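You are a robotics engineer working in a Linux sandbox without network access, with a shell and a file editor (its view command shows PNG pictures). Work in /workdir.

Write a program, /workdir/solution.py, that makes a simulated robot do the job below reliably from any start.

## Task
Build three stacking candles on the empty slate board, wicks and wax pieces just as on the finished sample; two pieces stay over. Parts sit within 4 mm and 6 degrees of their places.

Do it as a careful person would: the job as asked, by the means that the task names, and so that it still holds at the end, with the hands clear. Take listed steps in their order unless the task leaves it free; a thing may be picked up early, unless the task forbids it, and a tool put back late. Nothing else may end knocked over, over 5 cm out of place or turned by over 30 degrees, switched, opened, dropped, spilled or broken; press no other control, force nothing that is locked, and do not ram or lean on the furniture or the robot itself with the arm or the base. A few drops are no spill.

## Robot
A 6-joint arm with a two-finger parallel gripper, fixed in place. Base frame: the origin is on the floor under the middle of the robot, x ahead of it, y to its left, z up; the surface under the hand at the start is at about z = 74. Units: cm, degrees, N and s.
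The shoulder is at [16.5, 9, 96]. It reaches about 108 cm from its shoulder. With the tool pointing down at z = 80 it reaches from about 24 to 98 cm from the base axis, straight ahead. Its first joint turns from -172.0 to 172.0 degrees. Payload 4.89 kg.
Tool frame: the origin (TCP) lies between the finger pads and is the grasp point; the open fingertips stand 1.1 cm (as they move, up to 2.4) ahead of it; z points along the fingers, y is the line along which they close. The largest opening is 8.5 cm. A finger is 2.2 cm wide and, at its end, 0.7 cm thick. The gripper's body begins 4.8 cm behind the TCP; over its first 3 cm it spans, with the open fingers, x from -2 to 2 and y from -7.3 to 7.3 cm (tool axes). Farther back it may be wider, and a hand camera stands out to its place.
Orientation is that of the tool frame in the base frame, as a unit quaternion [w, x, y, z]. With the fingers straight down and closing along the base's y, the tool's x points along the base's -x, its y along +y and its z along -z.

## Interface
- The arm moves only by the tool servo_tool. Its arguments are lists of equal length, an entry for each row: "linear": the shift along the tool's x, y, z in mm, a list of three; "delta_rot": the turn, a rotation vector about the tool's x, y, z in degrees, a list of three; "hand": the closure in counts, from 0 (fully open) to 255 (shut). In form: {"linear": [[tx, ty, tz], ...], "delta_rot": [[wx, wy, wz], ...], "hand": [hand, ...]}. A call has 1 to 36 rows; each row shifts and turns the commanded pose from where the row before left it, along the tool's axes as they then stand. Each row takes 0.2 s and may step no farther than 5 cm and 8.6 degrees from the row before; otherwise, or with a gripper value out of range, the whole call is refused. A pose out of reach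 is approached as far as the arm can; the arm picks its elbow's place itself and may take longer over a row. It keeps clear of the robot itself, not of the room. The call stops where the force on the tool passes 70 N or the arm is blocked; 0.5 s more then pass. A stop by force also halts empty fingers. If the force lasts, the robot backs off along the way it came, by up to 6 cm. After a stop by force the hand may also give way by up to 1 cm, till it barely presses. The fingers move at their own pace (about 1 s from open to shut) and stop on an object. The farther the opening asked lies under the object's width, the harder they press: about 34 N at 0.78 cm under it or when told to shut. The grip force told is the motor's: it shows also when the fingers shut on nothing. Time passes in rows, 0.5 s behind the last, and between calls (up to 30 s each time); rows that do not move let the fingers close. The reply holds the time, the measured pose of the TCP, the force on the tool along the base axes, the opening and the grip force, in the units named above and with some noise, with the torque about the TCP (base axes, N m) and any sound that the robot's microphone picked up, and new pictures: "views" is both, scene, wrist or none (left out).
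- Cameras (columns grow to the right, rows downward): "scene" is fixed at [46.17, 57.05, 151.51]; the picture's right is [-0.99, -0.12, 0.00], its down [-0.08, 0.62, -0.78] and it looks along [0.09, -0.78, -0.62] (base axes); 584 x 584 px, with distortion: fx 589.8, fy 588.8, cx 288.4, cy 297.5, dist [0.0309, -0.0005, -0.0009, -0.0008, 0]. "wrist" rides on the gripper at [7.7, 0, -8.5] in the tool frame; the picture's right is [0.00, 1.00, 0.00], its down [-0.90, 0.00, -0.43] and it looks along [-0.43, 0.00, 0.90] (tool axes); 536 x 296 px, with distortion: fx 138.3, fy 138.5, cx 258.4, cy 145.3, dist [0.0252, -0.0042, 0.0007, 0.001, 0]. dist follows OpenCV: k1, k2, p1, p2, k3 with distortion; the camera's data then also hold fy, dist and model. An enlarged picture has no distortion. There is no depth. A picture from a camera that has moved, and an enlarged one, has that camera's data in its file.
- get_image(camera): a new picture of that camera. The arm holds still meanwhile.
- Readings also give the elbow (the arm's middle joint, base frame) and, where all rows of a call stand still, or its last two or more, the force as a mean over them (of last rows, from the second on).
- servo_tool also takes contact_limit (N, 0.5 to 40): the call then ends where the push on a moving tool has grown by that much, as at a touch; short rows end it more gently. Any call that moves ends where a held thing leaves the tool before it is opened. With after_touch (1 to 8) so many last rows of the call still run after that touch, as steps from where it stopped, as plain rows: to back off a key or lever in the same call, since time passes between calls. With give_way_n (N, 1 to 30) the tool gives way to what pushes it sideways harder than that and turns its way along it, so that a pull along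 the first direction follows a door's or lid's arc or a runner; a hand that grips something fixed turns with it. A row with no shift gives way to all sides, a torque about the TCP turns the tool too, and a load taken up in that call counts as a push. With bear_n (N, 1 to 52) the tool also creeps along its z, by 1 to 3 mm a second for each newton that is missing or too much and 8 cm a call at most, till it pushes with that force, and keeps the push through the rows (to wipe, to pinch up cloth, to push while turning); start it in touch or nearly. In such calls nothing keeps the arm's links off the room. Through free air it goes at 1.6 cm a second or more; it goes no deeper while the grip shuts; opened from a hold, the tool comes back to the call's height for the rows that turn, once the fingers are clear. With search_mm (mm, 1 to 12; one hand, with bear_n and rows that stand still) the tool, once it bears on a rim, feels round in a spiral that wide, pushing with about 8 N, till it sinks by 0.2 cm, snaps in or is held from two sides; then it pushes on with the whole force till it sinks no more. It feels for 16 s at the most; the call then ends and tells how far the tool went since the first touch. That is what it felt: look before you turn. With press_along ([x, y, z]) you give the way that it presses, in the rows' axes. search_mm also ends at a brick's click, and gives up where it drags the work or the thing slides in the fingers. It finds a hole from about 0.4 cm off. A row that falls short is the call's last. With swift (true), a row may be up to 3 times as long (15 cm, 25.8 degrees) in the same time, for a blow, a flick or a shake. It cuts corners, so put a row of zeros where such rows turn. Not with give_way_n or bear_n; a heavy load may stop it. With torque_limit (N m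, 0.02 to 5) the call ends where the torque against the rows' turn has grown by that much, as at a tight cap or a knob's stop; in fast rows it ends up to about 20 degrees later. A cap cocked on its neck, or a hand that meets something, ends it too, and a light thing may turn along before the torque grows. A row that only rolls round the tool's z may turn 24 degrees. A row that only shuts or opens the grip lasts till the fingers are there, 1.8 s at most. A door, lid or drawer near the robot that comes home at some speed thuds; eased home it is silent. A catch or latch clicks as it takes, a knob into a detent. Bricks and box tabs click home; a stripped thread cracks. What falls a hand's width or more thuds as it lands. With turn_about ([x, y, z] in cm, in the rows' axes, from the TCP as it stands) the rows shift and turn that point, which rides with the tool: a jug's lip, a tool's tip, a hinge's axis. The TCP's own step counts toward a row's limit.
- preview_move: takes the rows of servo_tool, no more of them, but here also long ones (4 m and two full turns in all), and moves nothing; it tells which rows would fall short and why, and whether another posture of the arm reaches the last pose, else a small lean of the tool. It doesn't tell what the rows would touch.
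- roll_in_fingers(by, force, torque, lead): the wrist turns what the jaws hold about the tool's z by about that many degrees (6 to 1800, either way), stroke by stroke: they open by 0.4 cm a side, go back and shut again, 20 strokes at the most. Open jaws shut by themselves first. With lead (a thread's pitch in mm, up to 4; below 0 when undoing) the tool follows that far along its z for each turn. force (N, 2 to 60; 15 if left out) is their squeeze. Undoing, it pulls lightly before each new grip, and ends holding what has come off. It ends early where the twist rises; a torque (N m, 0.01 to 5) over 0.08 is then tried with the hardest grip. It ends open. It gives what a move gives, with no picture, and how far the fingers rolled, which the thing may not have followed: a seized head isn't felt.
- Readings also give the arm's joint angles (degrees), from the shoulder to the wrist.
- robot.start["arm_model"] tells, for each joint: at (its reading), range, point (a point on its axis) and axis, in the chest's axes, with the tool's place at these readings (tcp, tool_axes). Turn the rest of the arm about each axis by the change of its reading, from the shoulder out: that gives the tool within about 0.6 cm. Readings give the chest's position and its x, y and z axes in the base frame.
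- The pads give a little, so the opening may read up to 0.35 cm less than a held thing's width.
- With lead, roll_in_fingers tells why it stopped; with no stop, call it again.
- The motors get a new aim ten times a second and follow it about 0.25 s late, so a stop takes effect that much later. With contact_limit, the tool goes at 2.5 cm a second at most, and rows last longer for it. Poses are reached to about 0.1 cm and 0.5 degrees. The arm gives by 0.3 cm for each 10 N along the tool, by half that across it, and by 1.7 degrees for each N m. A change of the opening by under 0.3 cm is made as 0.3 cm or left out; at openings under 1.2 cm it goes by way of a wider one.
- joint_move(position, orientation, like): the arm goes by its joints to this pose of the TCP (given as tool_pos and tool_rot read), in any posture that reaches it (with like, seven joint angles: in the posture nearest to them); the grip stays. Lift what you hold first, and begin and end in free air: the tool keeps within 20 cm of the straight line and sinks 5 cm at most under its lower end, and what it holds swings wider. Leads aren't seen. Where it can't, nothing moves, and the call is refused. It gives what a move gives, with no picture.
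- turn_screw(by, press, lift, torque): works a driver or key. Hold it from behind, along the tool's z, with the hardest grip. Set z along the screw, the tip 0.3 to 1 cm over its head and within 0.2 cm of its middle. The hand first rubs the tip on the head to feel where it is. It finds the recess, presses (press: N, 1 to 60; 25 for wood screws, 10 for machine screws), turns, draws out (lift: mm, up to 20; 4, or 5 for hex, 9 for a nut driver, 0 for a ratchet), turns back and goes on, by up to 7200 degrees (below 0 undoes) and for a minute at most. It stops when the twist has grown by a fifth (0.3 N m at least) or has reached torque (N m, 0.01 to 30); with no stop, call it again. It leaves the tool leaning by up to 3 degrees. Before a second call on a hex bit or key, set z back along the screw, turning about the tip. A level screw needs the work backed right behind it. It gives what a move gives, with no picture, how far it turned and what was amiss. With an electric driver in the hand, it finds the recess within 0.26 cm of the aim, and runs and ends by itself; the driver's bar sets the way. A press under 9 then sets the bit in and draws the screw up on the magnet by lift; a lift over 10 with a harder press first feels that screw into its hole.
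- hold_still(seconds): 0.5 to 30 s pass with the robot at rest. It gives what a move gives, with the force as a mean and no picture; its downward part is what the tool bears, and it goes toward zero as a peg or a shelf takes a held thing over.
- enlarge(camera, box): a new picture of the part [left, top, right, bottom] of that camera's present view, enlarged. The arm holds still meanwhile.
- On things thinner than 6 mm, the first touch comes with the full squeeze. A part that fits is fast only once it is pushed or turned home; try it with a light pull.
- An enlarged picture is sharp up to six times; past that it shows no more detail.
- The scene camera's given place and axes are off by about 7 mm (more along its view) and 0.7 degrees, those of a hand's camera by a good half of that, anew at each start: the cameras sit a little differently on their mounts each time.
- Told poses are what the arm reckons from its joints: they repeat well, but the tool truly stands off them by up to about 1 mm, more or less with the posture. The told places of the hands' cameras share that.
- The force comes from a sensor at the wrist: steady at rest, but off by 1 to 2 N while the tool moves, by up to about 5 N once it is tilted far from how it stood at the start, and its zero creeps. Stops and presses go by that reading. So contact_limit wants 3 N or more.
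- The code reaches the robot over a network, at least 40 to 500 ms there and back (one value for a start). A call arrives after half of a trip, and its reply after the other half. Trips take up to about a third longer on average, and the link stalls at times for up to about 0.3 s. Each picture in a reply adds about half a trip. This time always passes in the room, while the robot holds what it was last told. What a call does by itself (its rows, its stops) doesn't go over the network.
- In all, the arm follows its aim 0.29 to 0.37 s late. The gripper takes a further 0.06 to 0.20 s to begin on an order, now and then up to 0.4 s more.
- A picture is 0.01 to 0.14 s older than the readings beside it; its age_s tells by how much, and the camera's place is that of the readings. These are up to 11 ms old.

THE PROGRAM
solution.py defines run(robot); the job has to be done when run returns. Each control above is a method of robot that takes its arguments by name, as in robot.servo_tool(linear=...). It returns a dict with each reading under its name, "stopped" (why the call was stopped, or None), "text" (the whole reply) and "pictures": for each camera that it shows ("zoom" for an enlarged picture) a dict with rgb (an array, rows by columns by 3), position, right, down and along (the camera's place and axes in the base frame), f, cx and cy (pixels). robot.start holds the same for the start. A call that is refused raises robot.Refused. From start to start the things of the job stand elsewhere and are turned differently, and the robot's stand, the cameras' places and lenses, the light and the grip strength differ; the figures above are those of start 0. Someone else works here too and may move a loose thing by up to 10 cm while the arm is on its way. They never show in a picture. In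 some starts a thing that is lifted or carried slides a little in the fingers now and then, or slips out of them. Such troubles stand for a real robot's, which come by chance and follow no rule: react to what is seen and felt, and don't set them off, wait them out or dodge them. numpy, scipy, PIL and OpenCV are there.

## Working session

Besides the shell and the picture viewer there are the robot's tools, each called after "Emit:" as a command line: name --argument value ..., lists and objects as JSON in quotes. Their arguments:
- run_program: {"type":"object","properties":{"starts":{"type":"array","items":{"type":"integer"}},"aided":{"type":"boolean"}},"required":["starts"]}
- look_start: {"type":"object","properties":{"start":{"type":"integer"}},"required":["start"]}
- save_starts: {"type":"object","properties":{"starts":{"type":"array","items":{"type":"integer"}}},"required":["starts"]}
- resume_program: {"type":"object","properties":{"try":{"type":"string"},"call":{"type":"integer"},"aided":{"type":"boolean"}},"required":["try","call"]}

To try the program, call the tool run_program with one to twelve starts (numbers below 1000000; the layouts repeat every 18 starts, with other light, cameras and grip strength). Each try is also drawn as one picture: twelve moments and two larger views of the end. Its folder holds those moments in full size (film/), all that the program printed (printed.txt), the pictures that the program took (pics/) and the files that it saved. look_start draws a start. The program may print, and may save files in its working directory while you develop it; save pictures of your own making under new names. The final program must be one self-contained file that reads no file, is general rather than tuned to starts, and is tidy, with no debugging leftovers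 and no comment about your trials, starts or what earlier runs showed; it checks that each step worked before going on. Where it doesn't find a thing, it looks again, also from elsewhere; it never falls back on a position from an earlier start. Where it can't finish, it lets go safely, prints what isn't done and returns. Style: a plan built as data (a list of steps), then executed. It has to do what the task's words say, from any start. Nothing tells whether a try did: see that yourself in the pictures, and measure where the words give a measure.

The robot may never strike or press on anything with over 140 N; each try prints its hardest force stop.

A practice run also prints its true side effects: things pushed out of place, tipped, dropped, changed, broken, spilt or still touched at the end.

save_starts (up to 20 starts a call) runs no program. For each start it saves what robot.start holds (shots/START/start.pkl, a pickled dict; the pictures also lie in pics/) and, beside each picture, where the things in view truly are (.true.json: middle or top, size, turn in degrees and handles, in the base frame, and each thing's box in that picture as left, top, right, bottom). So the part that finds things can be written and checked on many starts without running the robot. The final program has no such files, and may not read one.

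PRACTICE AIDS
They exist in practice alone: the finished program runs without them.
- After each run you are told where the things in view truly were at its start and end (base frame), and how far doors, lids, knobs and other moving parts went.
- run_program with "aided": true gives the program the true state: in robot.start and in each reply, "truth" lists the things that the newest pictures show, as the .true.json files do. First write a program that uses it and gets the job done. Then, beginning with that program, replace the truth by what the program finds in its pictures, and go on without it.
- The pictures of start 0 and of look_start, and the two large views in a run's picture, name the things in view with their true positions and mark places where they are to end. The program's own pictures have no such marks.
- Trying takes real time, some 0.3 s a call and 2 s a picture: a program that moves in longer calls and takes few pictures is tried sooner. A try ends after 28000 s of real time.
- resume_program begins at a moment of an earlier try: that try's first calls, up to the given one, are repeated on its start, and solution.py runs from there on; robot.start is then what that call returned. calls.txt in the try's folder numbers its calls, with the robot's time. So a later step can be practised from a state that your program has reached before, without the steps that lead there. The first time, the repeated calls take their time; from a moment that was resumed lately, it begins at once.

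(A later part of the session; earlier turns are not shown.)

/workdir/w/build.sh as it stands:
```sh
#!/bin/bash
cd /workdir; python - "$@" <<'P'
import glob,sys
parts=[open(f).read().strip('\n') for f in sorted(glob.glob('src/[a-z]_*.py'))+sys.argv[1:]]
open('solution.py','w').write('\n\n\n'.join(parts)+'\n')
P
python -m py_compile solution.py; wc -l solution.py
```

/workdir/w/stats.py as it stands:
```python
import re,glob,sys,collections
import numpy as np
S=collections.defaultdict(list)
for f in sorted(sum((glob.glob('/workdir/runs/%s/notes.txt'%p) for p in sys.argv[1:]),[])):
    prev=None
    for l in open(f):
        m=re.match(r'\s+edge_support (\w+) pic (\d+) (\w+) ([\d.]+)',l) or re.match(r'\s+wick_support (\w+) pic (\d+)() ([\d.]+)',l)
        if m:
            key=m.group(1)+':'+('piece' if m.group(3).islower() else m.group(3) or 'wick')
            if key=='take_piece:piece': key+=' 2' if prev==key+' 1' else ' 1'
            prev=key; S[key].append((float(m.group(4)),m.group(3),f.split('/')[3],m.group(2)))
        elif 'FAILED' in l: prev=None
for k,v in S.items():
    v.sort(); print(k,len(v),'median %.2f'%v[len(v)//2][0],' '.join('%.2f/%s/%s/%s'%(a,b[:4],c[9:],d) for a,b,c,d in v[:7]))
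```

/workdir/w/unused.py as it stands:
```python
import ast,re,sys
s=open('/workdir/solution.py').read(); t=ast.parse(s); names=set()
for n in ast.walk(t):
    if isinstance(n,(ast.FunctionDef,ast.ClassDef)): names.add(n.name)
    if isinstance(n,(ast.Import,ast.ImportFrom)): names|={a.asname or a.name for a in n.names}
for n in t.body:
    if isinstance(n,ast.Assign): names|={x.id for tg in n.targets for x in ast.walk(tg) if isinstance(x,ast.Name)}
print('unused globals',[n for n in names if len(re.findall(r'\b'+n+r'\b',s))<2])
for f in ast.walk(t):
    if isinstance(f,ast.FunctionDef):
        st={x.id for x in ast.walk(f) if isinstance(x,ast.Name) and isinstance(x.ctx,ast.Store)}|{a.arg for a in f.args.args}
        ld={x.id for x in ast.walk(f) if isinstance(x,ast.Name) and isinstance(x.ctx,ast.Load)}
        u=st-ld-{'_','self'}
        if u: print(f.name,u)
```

Emit:
run_program --starts '[8015,8019,8021,8023,8026]'

```text
start 8015: the program ran to its end; ended at 1012 s after 654 calls; force stops 0; side effects: none; picture: runs/033_start8015/film.png
truly, at the start (base frame, cm): slate candle board middle [56.1, -61.3, 75.2], turned 45.0 degrees; short wooden wick middle [66.2, -40.8, 81.9], turned -127.0 degrees; blue wax disc middle [37.6, -61.6, 74.8], turned -35.0 degrees; cream wax cube middle [75.0, -50.3, 75.7], turned -19.0 degrees; red ribbed wax drum middle [93.0, -34.0, 75.4], turned -73.0 degrees; yellow wax cone middle [14.8, -78.0, 75.8], turned -118.0 degrees; long wooden wick middle [70.2, -43.3, 84.7], turned -127.0 degrees; green wax cube middle [85.1, -37.7, 75.7], turned 101.0 degrees; cream wax ball middle [24.4, -71.8, 75.9], turned -140.0 degrees; yellow ribbed wax drum middle [51.6, -36.5, 75.4], turned 64.0 degrees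; blue wax cube middle [74.0, -19.8, 75.7], turned 177.0 degrees; pink wax ball middle [79.7, -43.8, 75.9], turned 47.0 degrees; medium wooden wick middle [62.3, -37.9, 83.2], turned -127.0 degrees; purple ribbed wax drum middle [19.0, -65.9, 75.4], turned 63.0 degrees; yellow wax disc middle [82.4, -24.3, 74.8], turned -164.0 degrees; green wax ball middle [65.6, -24.3, 75.9], turned -131.0 degrees
truly, at the end (base frame, cm): slate candle board middle [55.0, -60.2, 75.2], turned 45.0 degrees; short wooden wick middle [48.2, -66.9, 81.9], turned -130.0 degrees; blue wax disc middle [48.1, -66.9, 77.2], turned -35.0 degrees; cream wax cube middle [48.2, -66.9, 79.7], turned 0.0 degrees; red ribbed wax drum middle [48.3, -66.9, 82.8], turned -45.0 degrees; yellow wax cone middle [48.1, -66.9, 86.0], turned -118.0 degrees; long wooden wick middle [54.9, -60.2, 84.8], turned -127.0 degrees; green wax cube middle [55.0, -60.2, 78.1], turned 90.0 degrees; cream wax ball middle [55.0, -60.2, 81.7], turned -140.0 degrees; yellow ribbed wax drum middle [55.0, -60.2, 85.0], turned 45.0 degrees; blue wax cube middle [54.8, -60.1, 88.1], turned 180.0 degrees; pink wax ball middle [54.9, -60.2, 91.7], turned 47.0 degrees; medium wooden wick middle [61.7, -53.5, 83.3], turned -128.0 degrees; purple ribbed wax drum middle [61.7, -53.4, 77.8], turned 44.0 degrees; yellow wax disc middle [61.7, -53.4, 80.0], turned -180.0 degrees; green wax ball middle [61.7, -53.4, 82.7], turned -130.0 degrees
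Trouble with 'put the drum, piece 1, on candle 3': the piece is not where it was.
The three candles are built.

start 8019: the program ran to its end; ended at 1021 s after 647 calls; force stops 0; side effects: none; picture: runs/033_start8019/film.png
truly, at the start (base frame, cm): slate candle board middle [56.8, -50.4, 75.2], turned 39.0 degrees; short wooden wick middle [67.0, -31.3, 81.9], turned -131.0 degrees; blue wax disc middle [33.8, -56.2, 74.8], turned 82.0 degrees; cream wax cube middle [53.0, -25.4, 75.7], turned 94.0 degrees; red ribbed wax drum middle [50.9, -34.4, 75.4], turned 145.0 degrees; yellow wax cone middle [21.2, -55.2, 75.8], turned -117.0 degrees; long wooden wick middle [70.8, -34.1, 84.7], turned -131.0 degrees; green wax cube middle [76.0, -40.6, 75.7], turned -70.0 degrees; cream wax ball middle [25.5, -73.0, 75.9], turned 38.0 degrees; yellow ribbed wax drum middle [29.4, -43.9, 75.4], turned -61.0 degrees; blue wax cube middle [92.4, -17.0, 75.7], turned 170.0 degrees; pink wax ball middle [65.3, -18.2, 75.9], turned -82.0 degrees; medium wooden wick middle [63.2, -28.1, 83.2], turned -131.0 degrees; purple ribbed wax drum middle [29.6, -63.3, 75.4], turned 26.0 degrees; yellow wax disc middle [81.2, -21.3, 74.8], turned -108.0 degrees; green wax ball middle [74.5, -11.0, 75.9], turned -121.0 degrees
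truly, at the end (base frame, cm): slate candle board middle [56.8, -50.4, 75.2], turned 39.0 degrees; blue wax disc middle [49.3, -56.3, 77.2], turned 75.0 degrees; cream wax cube middle [49.4, -56.3, 79.7], turned 84.0 degrees; red ribbed wax drum middle [49.4, -56.4, 82.8], turned -171.0 degrees; yellow wax cone middle [49.4, -56.3, 86.0], turned -124.0 degrees; green wax cube middle [56.7, -50.3, 78.1], turned -96.0 degrees; cream wax ball middle [56.8, -50.3, 81.7], turned 47.0 degrees; yellow ribbed wax drum middle [56.8, -50.4, 85.0], turned -80.0 degrees; blue wax cube middle [56.8, -50.4, 88.1], turned 174.0 degrees; pink wax ball middle [56.7, -50.3, 91.7], turned -88.0 degrees; medium wooden wick middle [64.1, -44.4, 83.2], turned -136.0 degrees; purple ribbed wax drum middle [64.2, -44.4, 77.8], turned 8.0 degrees; yellow wax disc middle [64.1, -44.3, 80.0], turned -143.0 degrees; green wax ball middle [64.1, -44.3, 82.7], turned -126.0 degrees; cream wax hexagon middle [64.1, -44.4, 85.7], turned 39.0 degrees; red wax cone middle [64.1, -44.3, 88.6], turned -70.0 degrees
Trouble with 'put the hexagon, piece 4, on candle 3': the piece is not where it was.
The three candles are built.

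start 8021: the program ran to its end; ended at 1098 s after 638 calls; force stops 0; side effects: none; picture: runs/033_start8021/film.png
truly, at the start (base frame, cm): slate candle board middle [61.4, -58.3, 75.2], turned 51.0 degrees; short wooden wick middle [68.0, -36.3, 81.9], turned -129.0 degrees; blue wax disc middle [46.5, -52.8, 74.8], turned 22.0 degrees; cream wax cube middle [55.5, -30.2, 75.7], turned 43.0 degrees; red ribbed wax drum middle [84.8, -7.8, 75.4], turned 79.0 degrees; yellow wax cone middle [18.6, -76.3, 75.8], turned 153.0 degrees; long wooden wick middle [71.9, -39.0, 84.7], turned -129.0 degrees; green wax cube middle [87.1, -33.8, 75.7], turned 59.0 degrees; cream wax ball middle [29.4, -72.5, 75.9], turned -68.0 degrees; yellow ribbed wax drum middle [39.3, -48.1, 75.4], turned 159.0 degrees; blue wax cube middle [69.3, -17.9, 75.7], turned 171.0 degrees; pink wax ball middle [56.8, -44.0, 75.9], turned -127.0 degrees; medium wooden wick middle [64.1, -33.2, 83.2], turned -129.0 degrees; purple ribbed wax drum middle [25.7, -65.6, 75.4], turned 92.0 degrees; yellow wax disc middle [81.1, -21.1, 74.8], turned 65.0 degrees; green wax ball middle [64.0, -22.9, 75.9], turned -132.0 degrees
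truly, at the end (base frame, cm): slate candle board middle [59.6, -56.9, 75.2], turned 51.0 degrees; short wooden wick middle [53.6, -64.3, 82.0], turned -118.0 degrees; blue wax disc middle [53.5, -64.2, 77.2], turned 27.0 degrees; cream wax cube middle [53.7, -64.2, 79.7], turned 6.0 degrees; red ribbed wax drum middle [53.7, -64.3, 82.8], turned 81.0 degrees; yellow wax cone middle [53.5, -64.2, 86.0], turned 159.0 degrees; long wooden wick middle [59.7, -56.9, 84.8], turned -124.0 degrees; green wax cube middle [59.6, -56.9, 78.1], turned 96.0 degrees; cream wax ball middle [59.6, -57.0, 81.7], turned -62.0 degrees; yellow ribbed wax drum middle [59.6, -56.9, 85.0], turned 141.0 degrees; blue wax cube middle [59.6, -56.9, 88.1], turned -174.0 degrees; pink wax ball middle [59.7, -56.8, 91.7], turned -121.0 degrees; medium wooden wick middle [65.6, -49.5, 83.2], turned -123.0 degrees; purple ribbed wax drum middle [65.6, -49.4, 77.8], turned 81.0 degrees; yellow wax disc middle [65.6, -49.5, 80.0], turned 71.0 degrees; green wax ball middle [65.6, -49.4, 82.7], turned -126.0 degrees
The three candles are built.

start 8023: the program ran to its end; ended at 1137 s after 622 calls; force stops 0; side effects: none; picture: runs/033_start8023/film.png
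truly, at the start (base frame, cm): slate candle board middle [61.8, -43.8, 75.2], turned -135.0 degrees; short wooden wick middle [79.1, -29.4, 81.9], turned -141.0 degrees; blue wax disc middle [28.9, -58.0, 74.8], turned 126.0 degrees; cream wax cube middle [65.1, -21.7, 75.7], turned 109.0 degrees; red ribbed wax drum middle [79.4, -46.0, 75.4], turned -78.0 degrees; yellow wax cone middle [27.5, -69.6, 75.8], turned -169.0 degrees; long wooden wick middle [82.4, -32.8, 84.7], turned -141.0 degrees; green wax cube middle [73.5, -16.4, 75.7], turned 77.0 degrees; cream wax ball middle [69.8, -54.2, 75.9], turned -131.0 degrees; yellow ribbed wax drum middle [48.6, -41.3, 75.4], turned 38.0 degrees; blue wax cube middle [100.9, -10.7, 75.7], turned -32.0 degrees; pink wax ball middle [60.3, -28.0, 75.9], turned -65.0 degrees; medium wooden wick middle [76.0, -25.5, 83.2], turned -141.0 degrees; purple ribbed wax drum middle [40.3, -59.0, 75.4], turned -105.0 degrees; yellow wax disc middle [102.5, -20.8, 74.8], turned 18.0 degrees; green wax ball middle [86.8, -11.1, 75.9], turned -85.0 degrees
truly, at the end (base frame, cm): slate candle board middle [61.8, -43.8, 75.2], turned -135.0 degrees; short wooden wick middle [68.5, -37.0, 82.0], turned -141.0 degrees; blue wax disc middle [68.4, -36.9, 77.2], turned 125.0 degrees; cream wax cube middle [68.6, -37.0, 79.7], turned 180.0 degrees; red ribbed wax drum middle [68.5, -37.1, 82.8], turned -75.0 degrees; yellow wax cone middle [68.5, -37.0, 86.0], turned -169.0 degrees; long wooden wick middle [61.8, -43.7, 84.8], turned -141.0 degrees; green wax cube middle [61.8, -43.7, 78.1], turned 91.0 degrees; cream wax ball middle [61.8, -43.8, 81.7], turned -160.0 degrees; yellow ribbed wax drum middle [61.8, -43.7, 85.0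], turned 75.0 degrees; blue wax cube middle [61.9, -43.7, 88.1], turned -90.0 degrees; pink wax ball middle [61.8, -43.8, 91.7], turned -65.0 degrees; medium wooden wick middle [55.0, -50.5, 83.3], turned -145.0 degrees; purple ribbed wax drum middle [55.1, -50.4, 77.8], turned -75.0 degrees; yellow wax disc middle [55.0, -50.4, 80.0], turned 18.0 degrees; green wax ball middle [55.1, -50.5, 82.7], turned -86.0 degrees
The three candles are built.

start 8026: the program ran to its end; ended at 1117 s after 634 calls; force stops 0; side effects: none; picture: runs/033_start8026/film.png
truly, at the start (base frame, cm): slate candle board middle [70.4, -50.5, 75.2], turned 38.0 degrees; short wooden wick middle [80.9, -30.9, 81.9], turned -132.0 degrees; blue wax disc middle [51.8, -49.2, 74.8], turned 62.0 degrees; cream wax cube middle [66.0, -21.4, 75.7], turned -98.0 degrees; red ribbed wax drum middle [93.1, -31.7, 75.4], turned -125.0 degrees; yellow wax cone middle [33.0, -54.7, 75.8], turned -106.0 degrees; long wooden wick middle [84.7, -33.7, 84.7], turned -132.0 degrees; green wax cube middle [59.5, -26.9, 75.7], turned -162.0 degrees; cream wax ball middle [25.0, -64.0, 75.9], turned -129.0 degrees; yellow ribbed wax drum middle [47.9, -38.9, 75.4], turned -117.0 degrees; blue wax cube middle [87.4, -3.9, 75.7], turned 129.0 degrees; pink wax ball middle [56.5, -42.5, 75.9], turned -176.0 degrees; medium wooden wick middle [77.2, -27.6, 83.2], turned -132.0 degrees; purple ribbed wax drum middle [47.5, -58.4, 75.4], turned -130.0 degrees; yellow wax disc middle [94.3, -21.9, 74.8], turned -113.0 degrees; green wax ball middle [80.3, -9.5, 75.9], turned 45.0 degrees
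truly, at the end (base frame, cm): slate candle board middle [68.0, -47.5, 75.2], turned 37.0 degrees; blue wax disc middle [60.4, -53.2, 77.2], turned 24.0 degrees; cream wax cube middle [60.4, -53.2, 79.7], turned -98.0 degrees; red ribbed wax drum middle [60.5, -53.3, 82.8], turned -143.0 degrees; yellow wax cone middle [60.5, -53.2, 86.0], turned -114.0 degrees; green wax cube middle [68.0, -47.6, 78.1], turned 172.0 degrees; cream wax ball middle [68.1, -47.5, 81.7], turned -138.0 degrees; yellow ribbed wax drum middle [68.1, -47.7, 85.0], turned -143.0 degrees; blue wax cube middle [68.1, -47.5, 88.1], turned 82.0 degrees; pink wax ball middle [68.0, -47.5, 91.7], turned -169.0 degrees; medium wooden wick middle [75.6, -41.8, 83.2], turned -134.0 degrees; purple ribbed wax drum middle [75.6, -41.9, 77.8], turned -143.0 degrees; yellow wax disc middle [75.6, -41.7, 80.0], turned -136.0 degrees; green wax ball middle [75.6, -41.8, 82.7], turned 37.0 degrees; cream wax hexagon middle [75.6, -41.8, 85.7], turned -23.0 degrees; red wax cone middle [75.6, -41.8, 88.6], turned -50.0 degrees
The three candles are built.
```

View /workdir/runs/033_start8026/film.png

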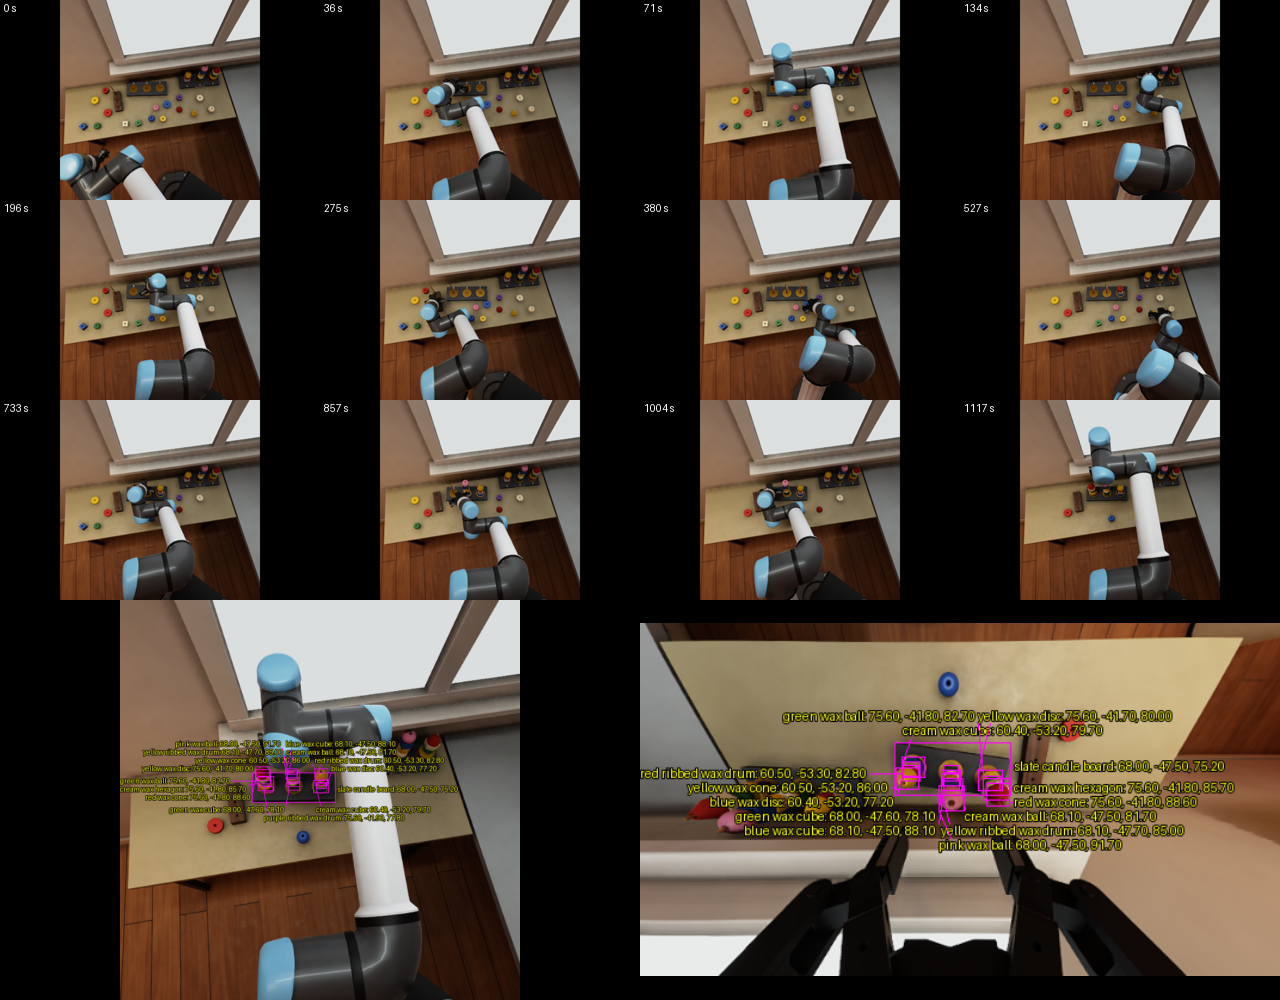

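```bash
cd /workdir && python w/stats.py '033*'; ls runs/033_start8026 runs/033_start8026/film; grep -h "misfit_of" runs/033*/notes.txt | awk '{print $NF}' | sort | tail -12 | tr '\n' ' '
```

```text
find_stands:Lines 15 median 0.81 0.59/Line/8015/4 0.61/Line/8021/4 0.63/Line/8019/4 0.63/Line/8026/4 0.64/Line/8023/4 0.77/Line/8019/4 0.77/Line/8021/4
calibrate:Lines 5 median 0.87 0.81/Line/8021/11 0.85/Line/8026/11 0.87/Line/8015/11 0.87/Line/8019/11 0.89/Line/8023/11
pull_board:Lines 4 median 0.89 0.87/Line/8021/78 0.88/Line/8026/78 0.89/Line/8026/80 0.91/Line/8015/77
take_wick:Stick 15 median 0.77 0.72/Stic/8015/78 0.72/Stic/8015/84 0.72/Stic/8015/90 0.74/Stic/8019/88 0.74/Stic/8023/89 0.76/Stic/8021/79 0.76/Stic/8021/92
check_foot:Lines 16 median 0.86 0.53/Line/8021/86 0.61/Line/8015/79 0.61/Line/8015/85 0.73/Line/8015/91 0.79/Line/8019/89 0.84/Line/8023/90 0.85/Line/8021/93
inspect:Lines 102 median 0.66 0.56/Line/8015/190 0.58/Line/8021/179 0.59/Line/8015/106 0.59/Line/8015/170 0.59/Line/8015/197 0.59/Line/8021/193 0.60/Line/8015/218
inspect:wick 102 median 0.82 0.50//8021/168 0.57//8023/210 0.60//8019/223 0.60//8021/129 0.60//8021/207 0.62//8019/125 0.62//8026/208
take_piece:piece 1 73 median 0.79 0.07/hexa/8019/190 0.12/drum/8015/171 0.48/disc/8015/198 0.56/disc/8015/100 0.63/disc/8019/176 0.63/disc/8021/180 0.63/drum/8015/114
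take_piece:piece 2 71 median 0.74 0.59/disc/8015/199 0.63/disc/8021/103 0.63/disc/8023/106 0.63/disc/8023/184 0.63/drum/8021/174 0.64/disc/8015/101 0.64/disc/8019/99
misfit_of:piece 70 median 0.71 0.51/drum/8019/118 0.60/drum/8021/122 0.60/drum/8023/125 0.62/ball/8021/168 0.62/drum/8015/120 0.63/disc/8023/111 0.64/cube/8019/157
runs/033_start8026:
calls.txt
film
film.png
log.pkl
notes.txt
pics
printed.txt
solution.py

runs/033_start8026/film:
00_0s.png
01_36s.png
02_71s.png
03_134s.png
04_196s.png
05_275s.png
06_380s.png
07_527s.png
08_733s.png
09_857s.png
10_1004s.png
11_1117s.png
0.] 0.] 0.] 0.] 0.] 0.] 0.] 1.2] 1.3] 1.] 1.] 3.6] 
```

```bash
cd /workdir && for d in runs/*/; do grep -H "Trouble\|Not done\|not done" $d/printed.txt 2>/dev/null; done | sed 's#runs/##; s#//printed.txt##; s#/printed.txt##' | cut -c1-150 | tail -90; ls runs | wc -l
```

```text
025_start4002:Trouble with 'find the wicks': the rack does not show three different wicks.
025_start4002:Trouble with 'find the wicks': the rack does not show three different wicks.
025_start4002:Trouble with 'find the wicks': the rack does not show three different wicks.
025_start4002:Not done: find the wicks.
025_start4002:Not done: find the wax pieces.
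025_start4002:Not done: read the sample.
025_start4005:Trouble with 'put the drum, piece 3, on candle 2': the piece has slid in the fingers.
025_start4006:Trouble with 'put the cone, piece 4, on candle 1': the piece is not where it was.
025_start4008:Trouble with 'put the cube, piece 2, on candle 1': the piece does not go over the tip of the wick.
025_start4009:Trouble with 'put the drum, piece 3, on candle 1': the piece is not where it was.
025_start4009:Trouble with 'put the cube, piece 1, on candle 2': the piece has slid in the fingers.
026_start1:Trouble with 'find the wicks': the rack does not show three different wicks.
026_start1:Trouble with 'put the disc, piece 1, on candle 1': dropped for practice.
026_start1:Trouble with 'put the cube, piece 2, on candle 1': dropped for practice.
026_start1:Trouble with 'put the cube, piece 2, on candle 1': the piece is not to be seen.
026_start1:Trouble with 'put the drum, piece 3, on candle 1': dropped for practice.
026_start1:Trouble with 'put the cone, piece 4, on candle 1': dropped for practice.
026_start1:Trouble with 'put the cone, piece 4, on candle 1': the fingers cannot get at the fallen piece.
026_start1:Trouble with 'put the cone, piece 4, on candle 1': the fingers cannot get at the fallen piece.
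026_start1:Trouble with 'put the cone, piece 4, on candle 1': the fingers cannot get at the fallen piece.
026_start1:Trouble with 'put the cone, piece 4, on candle 1': the fingers cannot get at the fallen piece.
026_start1:Trouble with 'put the cone, piece 4, on candle 1': the fingers cannot get at the fallen piece.
026_start1:Trouble with 'put the cube, piece 1, on candle 2': dropped for practice.
026_start1:Trouble with 'put the cube, piece 1, on candle 2': there is no free place on the table.
026_start1:Trouble with 'put the cube, piece 1, on candle 2': there is no free place on the table.
026_start1:Trouble with 'put the cube, piece 1, on candle 2': there is no free place on the table.
026_start1:Trouble with 'put the cube, piece 1, on candle 2': there is no free place on the table.
026_start1:Trouble with 'put the cube, piece 1, on candle 2': there is no free place on the table.
026_start1:Trouble with 'put the drum, piece 1, on candle 3': dropped for practice.
026_start1:Trouble with 'put the drum, piece 1, on candle 3': the piece is not where it was.
026_start1:Trouble with 'put the disc, piece 2, on candle 3': dropped for practice.
026_start1:Trouble with 'put the disc, piece 2, on candle 3': the piece is not where it was.
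026_start1:Trouble with 'put the disc, piece 2, on candle 3': the piece is not where it was.
026_start1:Trouble with 'put the ball, piece 3, on candle 3': dropped for practice.
026_start1:Trouble with 'put the ball, piece 3, on candle 3': the piece is not to be seen.
026_start1:Trouble with 'put the ball, piece 3, on candle 3': the piece is not to be seen.
026_start1:Trouble with 'put the ball, piece 3, on candle 3': the piece is not to be seen.
026_start1:Trouble with 'put the ball, piece 3, on candle 3': the piece is not to be seen.
026_start1:Trouble with 'put the ball, piece 3, on candle 3': the piece is not to be seen.
027_start2:Trouble with 'put the cube, piece 2, on candle 1': there is no clear way for the hand.
027_start2:Trouble with 'put the drum, piece 3, on candle 1': there is no clear way for the hand.
028_start2:Trouble with 'put the cube, piece 2, on candle 1': the piece is not where it was.
028_start2:Trouble with 'put the cube, piece 2, on candle 1': dropped for practice.
028_start2:Trouble with 'put the drum, piece 3, on candle 1': the piece is not where it was.
028_start2:Trouble with 'put the drum, piece 3, on candle 1': the piece is not where it was.
028_start2:Trouble with 'put the drum, piece 3, on candle 1': dropped for practice.
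028_start2:Trouble with 'put the cone, piece 4, on candle 1': dropped for practice.
028_start2:Trouble with 'put the ball, piece 2, on candle 2': dropped for practice.
028_start2:Trouble with 'put the ball, piece 2, on candle 2': the fallen piece does not stand upright yet.
028_start2:Trouble with 'put the ball, piece 2, on candle 2': there is no clear place to look from.
028_start2:Trouble with 'put the ball, piece 2, on candle 2': there is no clear place to look from.
028_start2:Trouble with 'put the ball, piece 2, on candle 2': the fallen piece does not stand upright yet.
028_start2:Trouble with 'put the ball, piece 2, on candle 2': there is no clear place to look from.
028_start2:Trouble with 'put the ball, piece 3, on candle 3': dropped for practice.
029_start9:Trouble with 'stand the wick of candle 3': given up for practice.
029_start9:Trouble with 'stand the wick of candle 3': given up for practice.
029_start9:Not done: stand the wick of candle 3.
029_start9:Not done: stand the wick of candle 1.
029_start9:Not done: stand the wick of candle 2.
029_start9:Not done: put the disc, piece 1, on candle 1.
029_start9:Not done: put the cube, piece 2, on candle 1.
029_start9:Not done: put the drum, piece 3, on candle 1.
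029_start9:Not done: put the cone, piece 4, on candle 1.
029_start9:Not done: put the cube, piece 1, on candle 2.
029_start9:Not done: put the ball, piece 2, on candle 2.
029_start9:Not done: put the drum, piece 3, on candle 2.
029_start9:Not done: put the cube, piece 4, on candle 2.
029_start9:Not done: put the ball, piece 5, on candle 2.
029_start9:Not done: put the drum, piece 1, on candle 3.
029_start9:Not done: put the disc, piece 2, on candle 3.
029_start9:Not done: put the ball, piece 3, on candle 3.
029_start9:Not done: put the hexagon, piece 4, on candle 3.
029_start9:Not done: put the cone, piece 5, on candle 3.
030_start6008:Trouble with 'move a cube aside': the piece is not where it was.
030_start6008:Trouble with 'put the disc, piece 2, on candle 3': the hand did not arrive (stopped in row 7: the held thing left the tool; the commande
030_start6011:Trouble with 'put the disc, piece 1, on candle 1': the piece is not where it was.
030_start6013:Trouble with 'put the cube, piece 2, on candle 1': the piece is not where it was.
030_start6016:Trouble with 'put the cube, piece 2, on candle 1': the piece has slid in the fingers.
030_start6017:Trouble with 'put the cone, piece 5, on candle 3': the piece is not where it was.
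031_start6020:Trouble with 'put the cube, piece 2, on candle 1': the piece is not where it was.
031_start6022:Trouble with 'move a drum aside': the piece is not where it was.
031_start6023:Trouble with 'put the cube, piece 2, on candle 1': the piece is not where it was.
032_start7003:Trouble with 'put the ball, piece 3, on candle 3': the piece is not where it was.
032_start7004:Trouble with 'put the disc, piece 1, on candle 1': the fingers did not close on it as they should.
032_start7005:Trouble with 'put the disc, piece 1, on candle 1': the piece is not where it was.
032_start7006:Trouble with 'put the drum, piece 1, on candle 3': the piece is not where it was.
032_start7007:Trouble with 'put the drum, piece 3, on candle 2': the hand did not arrive (stopped in row 4: the held thing left the tool; the commande
032_start7008:Trouble with 'put the ball, piece 2, on candle 2': the piece is not where it was.
033_start8015:Trouble with 'put the drum, piece 1, on candle 3': the piece is not where it was.
033_start8019:Trouble with 'put the hexagon, piece 4, on candle 3': the piece is not where it was.
109
```

```bash
cd /workdir && cat src/h_handle.py src/j_plan.py
```

```text
# ------------------------------------------------------------------------------------ handling

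WORK_LEANS = (35, 40, 30, 22)  # for threading, in order of preference
OTHER_LEANS = (20, 0, 10, 30, 35, 40, 25, 15, 5, 45)
LEAN_RANGE = (-55, 44)  # beyond it, the gripper or its camera would meet the table
GRIP_DEPTH = 1.0  # how far the fingertips reach past the axis of what they grip
GRIP_GAP, SQUEEZE = 1.8, 1.2  # how much wider the fingers open, and how much narrower they shut
WICK_GRIP = 3.0  # how far above the rack a wick is gripped
HOVER, TIGHTEST = 5.0, 0.25
MAX_SKEW = 12.0
TOUCH = 5.0


def pinch_spot(width):
    """The point of the tool frame that lies on the axis of a gripped thing."""
    return UP * (fingertip(width) - GRIP_DEPTH)


def finger_drop(lean):
    """How high the point of a grip has to be for the fingers to clear the ground."""
    lean = np.radians(lean)
    return 0.25 + GRIP_DEPTH * np.cos(lean) + FINGER_WIDTH / 2 * abs(np.sin(lean))


def grip_height(shape, lean):
    return max(shape.waist, finger_drop(lean))


def grasp_pose(shape, place, heading, lean):
    return putting(pinch_spot(shape.width), place + UP * grip_height(shape, lean), heading, lean)


def flat_heading(shape, yaw, near):
    """The nearest heading at which the fingers close on two flat sides of a piece."""
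    return near + wrap(yaw + shape.period / 2 + 90 - near, shape.period) if shape.period else near


def roomiest(room, poses, rise, near):
    """Of these poses, one with room to rise and a heading near this one, and its clearance."""
    gaps, swings = room.rising(poses, rise), abs(np.array(poses)[:, 3] - near)
    best = np.argmax(np.minimum(gaps, 1.2) - swings / 200 - (gaps < TIGHTEST))
    return gaps[best], poses[best]


def best_grasp(worker, solids, piece, lean, rise, near, loaded=False):
    """The best pose for holding a piece where it stands and lifting it, and its clearance."""
    shape, frame = piece.shape, piece.frame
    headings = flat_heading(shape, frame.yaw, near) + span(180, shape.period or 15)
    poses = [grasp_pose(shape, frame.place, heading, lean) for heading in headings]
    room = Room([solid for solid in solids if solid.top > frame.place[2] + 0.3],
                worker.arm.shoulder, shape.width + GRIP_GAP)
    if loaded:
        room.load = carried(tool_frame(poses[0]).relative(frame), piece.spheres)
    return roomiest(room, poses, rise, near)


def pick_up(worker, solids, piece, lean):
    return best_grasp(worker, solids, piece, lean, HOVER, worker.to_wall + 3 * worker.detour)


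def has_way_out(worker, solids, piece, pose, margin):
    """Whether a piece that is taken in this pose can be carried off."""
    room = Room(solids, worker.arm.shoulder, piece.shape.width + GRIP_GAP,
                carried(tool_frame(pose).relative(piece.frame), piece.spheres))
    open_air = worker.scene.table.out([0, -TABLE_SIZE[1] / 3, 28])
    return bool(room.route(shifted(pose, UP * HOVER), hand_pose(open_air, worker.to_wall, pose[4]),
                           -direction(worker.to_wall), margin))


def any_grasp(worker, solids, piece):
    """The best pose for just carrying a piece off, if there is one, and its clearance.

    A piece with flat sides may also be taken high up, or askew: the closing fingers square it.
    """
    shape, options = piece.shape, []
    rises = [0, shape.height / 2 - 0.9] if shape.prism else [0]
    skews = [0, -MAX_SKEW, MAX_SKEW] if shape.prism else [0]
    for high, skew, lean in itertools.product(rises, skews, OTHER_LEANS):
        as_if = replace(piece, frame=piece.frame.carry(Frame.level(UP * high, skew)))
        gap, pose = pick_up(worker, solids, as_if, lean)
        options.append((min(gap, 1.2) - 0.3 * bool(skew) - 0.3 * high, gap, pose))
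    return next(((gap, pose) for _, gap, pose in sorted(options, key=lambda option: -option[0])
                 if gap > TIGHTEST and has_way_out(worker, solids, piece, pose, 0.8)), (0, None))


def delivery(worker, solids, board, candle, layer, lean):
    """The pose that sets a piece on its seat, and the clearance on the way down from the tip."""
    seated, wick = replace(layer.piece, frame=board.carry(layer.seat)), candle.upright_wick(board)
    return best_grasp(worker, [*solids, wick.solid], seated, lean,
                      wick.tip[2] + 1.2 - seated.frame.place[2], worker.facing(board), loaded=True)


def working_grasp(worker, scene, candle, layer):
    """A pose for taking a piece from which it can also be threaded, or None if there is none."""
    piece, options = layer.piece, []
    solids, beside_wick = scene.solids([piece]), scene.solids([piece, candle.wick])
    for rank, lean in enumerate(WORK_LEANS):
        gap, pose = pick_up(worker, solids, piece, lean)
        if gap > TIGHTEST:
            gap = min(gap, 1.6 * delivery(worker, beside_wick, scene.board, candle, layer, lean)[0])
        if gap > 0.55 and has_way_out(worker, solids, piece, pose, 1.6):
            if gap > 1.0:
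                return pose
            options.append((gap - 0.1 * rank, pose))
    return max(options, key=lambda option: option[0], default=(0, None))[1]


def upright_lean(hold):
    x, _, z = hold.axes[:, 2]
    return angle_of([-z, -x])


def righting_grasp(worker, solids, piece):
    """The pose, if any, for taking a tipped piece so that the hand can best turn it upright."""
    shape, ground, options = piece.shape, piece.points[:, 2].min(), []
    room = Room([solid for solid in solids if solid.top > ground + 0.5], worker.arm.shoulder,
                shape.width + GRIP_GAP)
    reverse = piece.frame.carry(Frame(UP * shape.height, turn([180, 0, 0])))
    ways = [piece.frame, reverse] if shape.reversible else [piece.frame]
    for frame, swing, lean in itertools.product(ways, span(360, 180), np.linspace(*LEAN_RANGE, 10)):
        target = frame.out(UP * grip_height(shape, 45))
        target[2] = max(target[2], ground + finger_drop(lean))
        pose = putting(pinch_spot(shape.width), target, angle_of(frame.axes[:, 2]) + swing, lean)
        upright = upright_lean(tool_frame(pose).relative(frame))
        gap, tilt = room.rising([pose], HOVER)[0], abs(upright - np.clip(upright, *LEAN_RANGE))
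        if gap > TIGHTEST:
            options.append((min(gap, 1.2) - tilt / 25, frame, pose))
    for _, frame, pose in sorted(options, key=lambda option: -option[0]):
        if has_way_out(worker, solids, piece, pose, 0.8):
            piece.frame = frame
            return pose
    return None


def upright_pose(hold, place, heading):
    """The hand pose that stands the held thing upright at this place."""
    return putting(hold.place, place, heading, upright_lean(hold))


def width_of(thing):
    return thing.shape.width if isinstance(thing, Piece) else 2 * WICK_RADIUS


def close_on(worker, thing):
    """Grips a thing that is between the fingers, which bring it to their middle."""
    arm, width = worker.arm, width_of(thing)
    arm.grip(max(width - SQUEEZE, 0))
    if not width - 0.4 < arm.opening < width + 0.3:
        arm.grip(width + GRIP_GAP)
        draw_back(worker)
        raise Failed("the fingers did not close on it as they should")
    worker.held, worker.hold = thing, arm.tool.relative(thing.frame)
    worker.hold.place[1] = 0


def is_holding(worker):
    return worker.held and worker.arm.opening > width_of(worker.held) - 0.45


def drawn_back(pose):
    return shifted(pose, UP * 3 - direction(pose[3]) * 4.5)


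def draw_back(worker):
    worker.arm.move(drawn_back(worker.arm.pose), step=1.5)


def let_go(worker):
    thing, worker.held = worker.held, None
    thing.frame = worker.arm.tool.carry(worker.hold)
    worker.arm.grip(max(width_of(thing), worker.arm.opening) + GRIP_GAP)


def lower(worker, pose, slow=0.7):
    """Goes down to a pose, the last stretch slowly. Tells by how much a touch left it short."""
    arm = worker.arm
    if arm.pose[2] < pose[2] + slow + 0.3 or not arm.feel(shifted(pose, UP * slow), TOUCH + 2):
        arm.feel(pose, TOUCH, step=0.12)
    return arm.pose[2] - pose[2]


def take_piece(worker, piece, pose):
    """Looks at a loose piece from above and from between the fingers, and lifts it."""
    arm, shape = worker.arm, piece.shape
    square = flat_heading(shape, piece.frame.yaw, pose[3])
    liberty = pose - grasp_pose(shape, piece.frame.place, square, pose[4])
    arm.grip(shape.width + GRIP_GAP)
    worker.travel(shifted(pose, UP * HOVER))
    shots = [worker.snap(piece.middle, shape.radius + 1.3, piece)]
    frame = locate(shots, shape, piece.frame, 0.8, min(shape.period / 2, 10))
    present = edge_support(shots, shape, frame) > 0.35
    if present:
        square = flat_heading(shape, frame.yaw, square)
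        pose = grasp_pose(shape, frame.place, square, pose[4]) + liberty
        arm.move(shifted(pose, UP * (HOVER - 0.5)))
        present = not arm.feel(pose, TOUCH + 2)
    if present:
        arm.settle(pose)
        shots.append(worker.snap(piece.middle, shape.radius + 0.8, piece))
        frame = align(shots, shape, frame, (0.2, 0.2, 0.08, 0, 0, 2 * bool(shape.period)), 0.15)[0]
        present = edge_support(shots, shape, frame) > 0.35
    worker.scene.loose.remove(piece)
    if not present:
        arm.move(shifted(pose, UP * HOVER))
        raise Failed("the piece is not where it was")
    piece.frame = Frame.level(frame.place, frame.yaw + liberty[3])
    close_on(worker, piece)
    arm.move(shifted(pose, UP * HOVER), step=1.5)


def check_hold(worker):
    """Finds how the piece sits in the fingers by now: it may have slid down in them, and swung."""
    piece, shape, tool = worker.held, worker.held.shape, worker.arm.tool
    piece.frame, basis = tool.carry(worker.hold), turn(UP * worker.arm.pose[3])
    shots = [worker.snap([piece.middle, piece.middle - UP * 1.5], shape.radius + 0.8, piece)]

    def fitted(start, handicap):
        spread = (0.15, 0.05, 0.3, 0, 3, 2 * bool(shape.period))
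        frame = align(shots, shape, start, spread, 0.2, basis)[0]
        return edge_support(shots, shape, frame) - handicap, frame

    fits = [fitted(piece.frame, 0)]
    middles = piece.middle + lattice(span(0.6, 0.2), [0], span(1.2, 0.08) - 0.9) @ basis.T
    for swing in span(16, 4) if fits[0][0] < 0.68 else ():
        axes = turn(basis[:, 1] * swing) @ piece.frame.axes
        start = scan(shots, shape, [axes], middles - axes[:, 2] * shape.height / 2, 0.1)
        fits.append(fitted(start, 0.05 + 0.01 * abs(swing)))
    support, frame = max(fits, key=lambda fit: fit[0])
    if not is_holding(worker) or support < 0.3:
        raise Failed("the piece does not sit in the fingers as it should")
    worker.hold, piece.frame = tool.relative(frame), frame


def has_slid(worker):
    """Whether the piece hangs too low or too much askew in the fingers to be threaded."""
    shape, lean = worker.held.shape, upright_lean(worker.hold)
    drop = worker.hold.into(pinch_spot(shape.width))[2] - grip_height(shape, lean)
    return drop > 1.0 or not min(WORK_LEANS) - 4 < lean < max(WORK_LEANS) + 4


def free_places(table, solids, near):
    """Places on the table with room all around, the nearest first."""
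    places = table.out(lattice(*[span(size / 2 - 6, 2) for size in TABLE_SIZE], [0.0]))
    gaps = np.min([solid.distance(places + UP) for solid in solids], axis=0)
    places, gaps = places[gaps > 4], gaps[gaps > 4]
    return places[np.argsort(apart(places, near) - 5 * np.minimum(gaps, 7))]


def set_down(worker, obstacles=()):
    """Puts the piece on a free place where, despite these obstacles, it can be taken again."""
    arm, piece = worker.arm, worker.held
    room = Room([*worker.scene.solids([piece])[1:], *obstacles], arm.shoulder,
                piece.shape.width + GRIP_GAP)

    def standing(place, heading):
        lean = np.clip(upright_lean(worker.hold), *LEAN_RANGE)
        return putting(worker.hold.place, place, heading, lean)

    places = free_places(worker.scene.table, room.solids, arm.tool.place)
    swings = (0, -30, 30) if -20 < upright_lean(worker.hold) < 65 else (-90, 90, -135, 135)
    for margin, place, swing in itertools.product((1.5, 0.5), places, swings):
        heading, later_heading = worker.to_wall + swing, worker.to_wall + np.clip(swing, -30, 30)
        later = grasp_pose(piece.shape, place, later_heading, WORK_LEANS[0])
        if room.rising([standing(place, heading), later], HOVER).min() > margin:
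            break
    else:
        raise Failed("there is no free place on the table")
    worker.travel(standing(place + UP * HOVER, heading))
    with suppress(Failed):
        check_hold(worker)
    arm.move(standing(place + UP * 3, heading))
    lower(worker, standing(place - UP * 0.2, heading))
    let_go(worker)
    piece.frame = Frame.level(place, piece.frame.yaw)
    worker.scene.loose.append(piece)
    arm.move(shifted(arm.pose, UP * HOVER))


def lay_down(worker):
    """Lays the wick on a free stretch of the table."""
    arm, room = worker.arm, worker.room()
    for place, swing in itertools.product(
            free_places(worker.scene.table, room.solids[1:], arm.tool.place), (-90, 90)):
        pose = hand_pose(place + UP * 3.5, worker.to_wall + swing, LEAN_RANGE[0])
        if room.rising([pose], HOVER)[0] > 1.2:
            worker.travel(shifted(pose, UP * HOVER))
            lower(worker, shifted(pose, -UP * 2.5), slow=1.5)
            let_go(worker)
            return arm.move(shifted(pose, UP * HOVER))
    raise Failed("there is no free place on the table")
# ------------------------------------------------------------------------------------ the plan

MAX_DRAW = 4.2


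@dataclass
class Step:
    title: str
    action: Callable
    arguments: tuple = ()


SURVEY = [Step("find the boards and the rack", find_stands),
          Step("find the wax pieces", find_pieces),
          Step("find the wicks", find_wicks),
          Step("read the sample", read_sample)]


def working_place(worker):
    """The nearest place for the board at which every piece passes the window sill on its way."""
    scene, ahead = worker.scene, direction(worker.facing(worker.scene.board))
    walls = [solid.grown(0.55) for solid in scene.room()[1:]]
    for way in (0, *np.linspace(1.2, MAX_DRAW, 6)):
        board = Frame(scene.board.place - ahead * way, scene.board.axes)
        if all(delivery(worker, walls, board, candle, layer, WORK_LEANS[0])[0] > 0.55
               for candle in scene.candles for layer in candle.layers):
            break
    return board


def foreseen(scene, board, stood):
    """The scene once the board is in that place and the wicks of these candles stand on it."""
    candles = [replace(c, wick=c.upright_wick(board)) if c in stood else c for c in scene.candles]
    return replace(scene, board=board, candles=candles, loose=list(scene.loose),
                   wicks=[candle.wick for candle in candles])


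def cramped_pieces(worker, board):
    """The pieces that, when their turn comes, could not be taken in a way fit for threading."""
    scene, cramped = foreseen(worker.scene, board, worker.scene.candles), []
    for candle in scene.candles:
        for layer in candle.layers:
            if working_grasp(worker, scene, candle, layer) is None:
                cramped.append(layer.piece)
            scene.loose.remove(layer.piece)
            scene.loose.append(replace(layer.piece, frame=board.carry(layer.seat)))
    return cramped


def plan_job(worker):
    """First the wicks, then the pieces. A cramped piece is moved while the wicks hinder least."""
    scene, board = worker.scene, working_place(worker)
    order = sorted(scene.candles, key=lambda candle: scene.table.into(candle.wick.frame.place)[1])
    stages = [foreseen(scene, board, order[:k]).solids(scene.needed) for k in range(len(order) + 1)]
    finished = Solid(board.carry(Frame(-UP * BOARD_SIZE[2])), (*BOARD_SIZE[:2], max(WICK_LENGTHS)))
    in_the_way = [piece for piece in scene.needed if finished.distance(piece.middle) < 3.5]

    def clearing(piece):
        return Step(f"move a {piece.shape.name} aside", move_aside, (piece, [finished]))

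    groups = [[*map(clearing, in_the_way),
               Step("draw the board out from the sill", draw_board, (wall_gap(scene, board),))],
              *[[Step(f"stand the wick of candle {c.number}", stand_wick, (c,))] for c in order]]
    for piece in cramped_pieces(worker, board):
        if piece not in in_the_way:
            gaps = [min(any_grasp(worker, solids, piece)[0], 0.8) for solids in stages]
            groups[np.argmax(gaps)].append(clearing(piece))
    groups += [[Step(f"put the {layer.shape.name}, piece {k}, on candle {candle.number}", thread,
                     (candle, layer)) for k, layer in enumerate(candle.layers, 1)]
               for candle in scene.candles]
    return list(itertools.chain(*groups))


def free_hand(worker):
    """Sets down a piece that is still in the hand."""
    worker.arm.pause()
    if not is_holding(worker):
        worker.held = None
    if isinstance(worker.held, Piece):
        set_down(worker)


def recover(worker):
    """Looks over the table anew after a failure."""
    free_hand(worker)
    if worker.scene.loose:
        find_pieces(worker)


def execute(worker, steps):
    """Carries out the steps, and gives those that are left when one fails for good."""
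    for done, step in enumerate(steps):
        for worker.attempt in range(len(DETOURS)):
            try:
                if worker.attempt:
                    recover(worker)
                step.action(worker, *step.arguments)
                break
            except (Failed, worker.arm.robot.Refused) as trouble:
                print(f"Trouble with '{step.title}': {trouble}.")
        else:
            return steps[done:]
    return []


def withdraw(worker):
    """Leaves the hand empty, and clear of the work."""
    worker.attempt = 0
    with suppress(Failed, worker.arm.robot.Refused):
        free_hand(worker)
        if worker.held:
            lay_down(worker)
    with suppress(Failed, worker.arm.robot.Refused):
        worker.face(worker.scene.table.place, (1.5, 0, 36), worker.to_wall, 0)


def run(robot):
    worker = Worker(robot)
    left = execute(worker, SURVEY) or execute(worker, plan_job(worker))
    withdraw(worker)
    print("\n".join(f"Not done: {step.title}." for step in left) or "The three candles are built.")
```

```bash
cd /workdir && w/build.sh && python w/unused.py; awk 'length>100' solution.py | wc -l; cp solution.py w/final_034.py; rm -rf w/src_034; cp -r src w/src_034; md5sum solution.py; grep -n "open(\|pickle\|truth\|import " solution.py
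```

```text
2170 solution.py
unused globals ['run']
0
a3ecdc2324ebc797edeb997b5d08d587  solution.py
10:import heapq
11:import itertools
12:from contextlib import suppress
13:from dataclasses import dataclass, field, replace
14:from functools import cached_property
15:from typing import Callable
17:import cv2
18:import numpy as np
19:from scipy.optimize import linear_sum_assignment
20:from scipy.spatial.transform import Rotation
```

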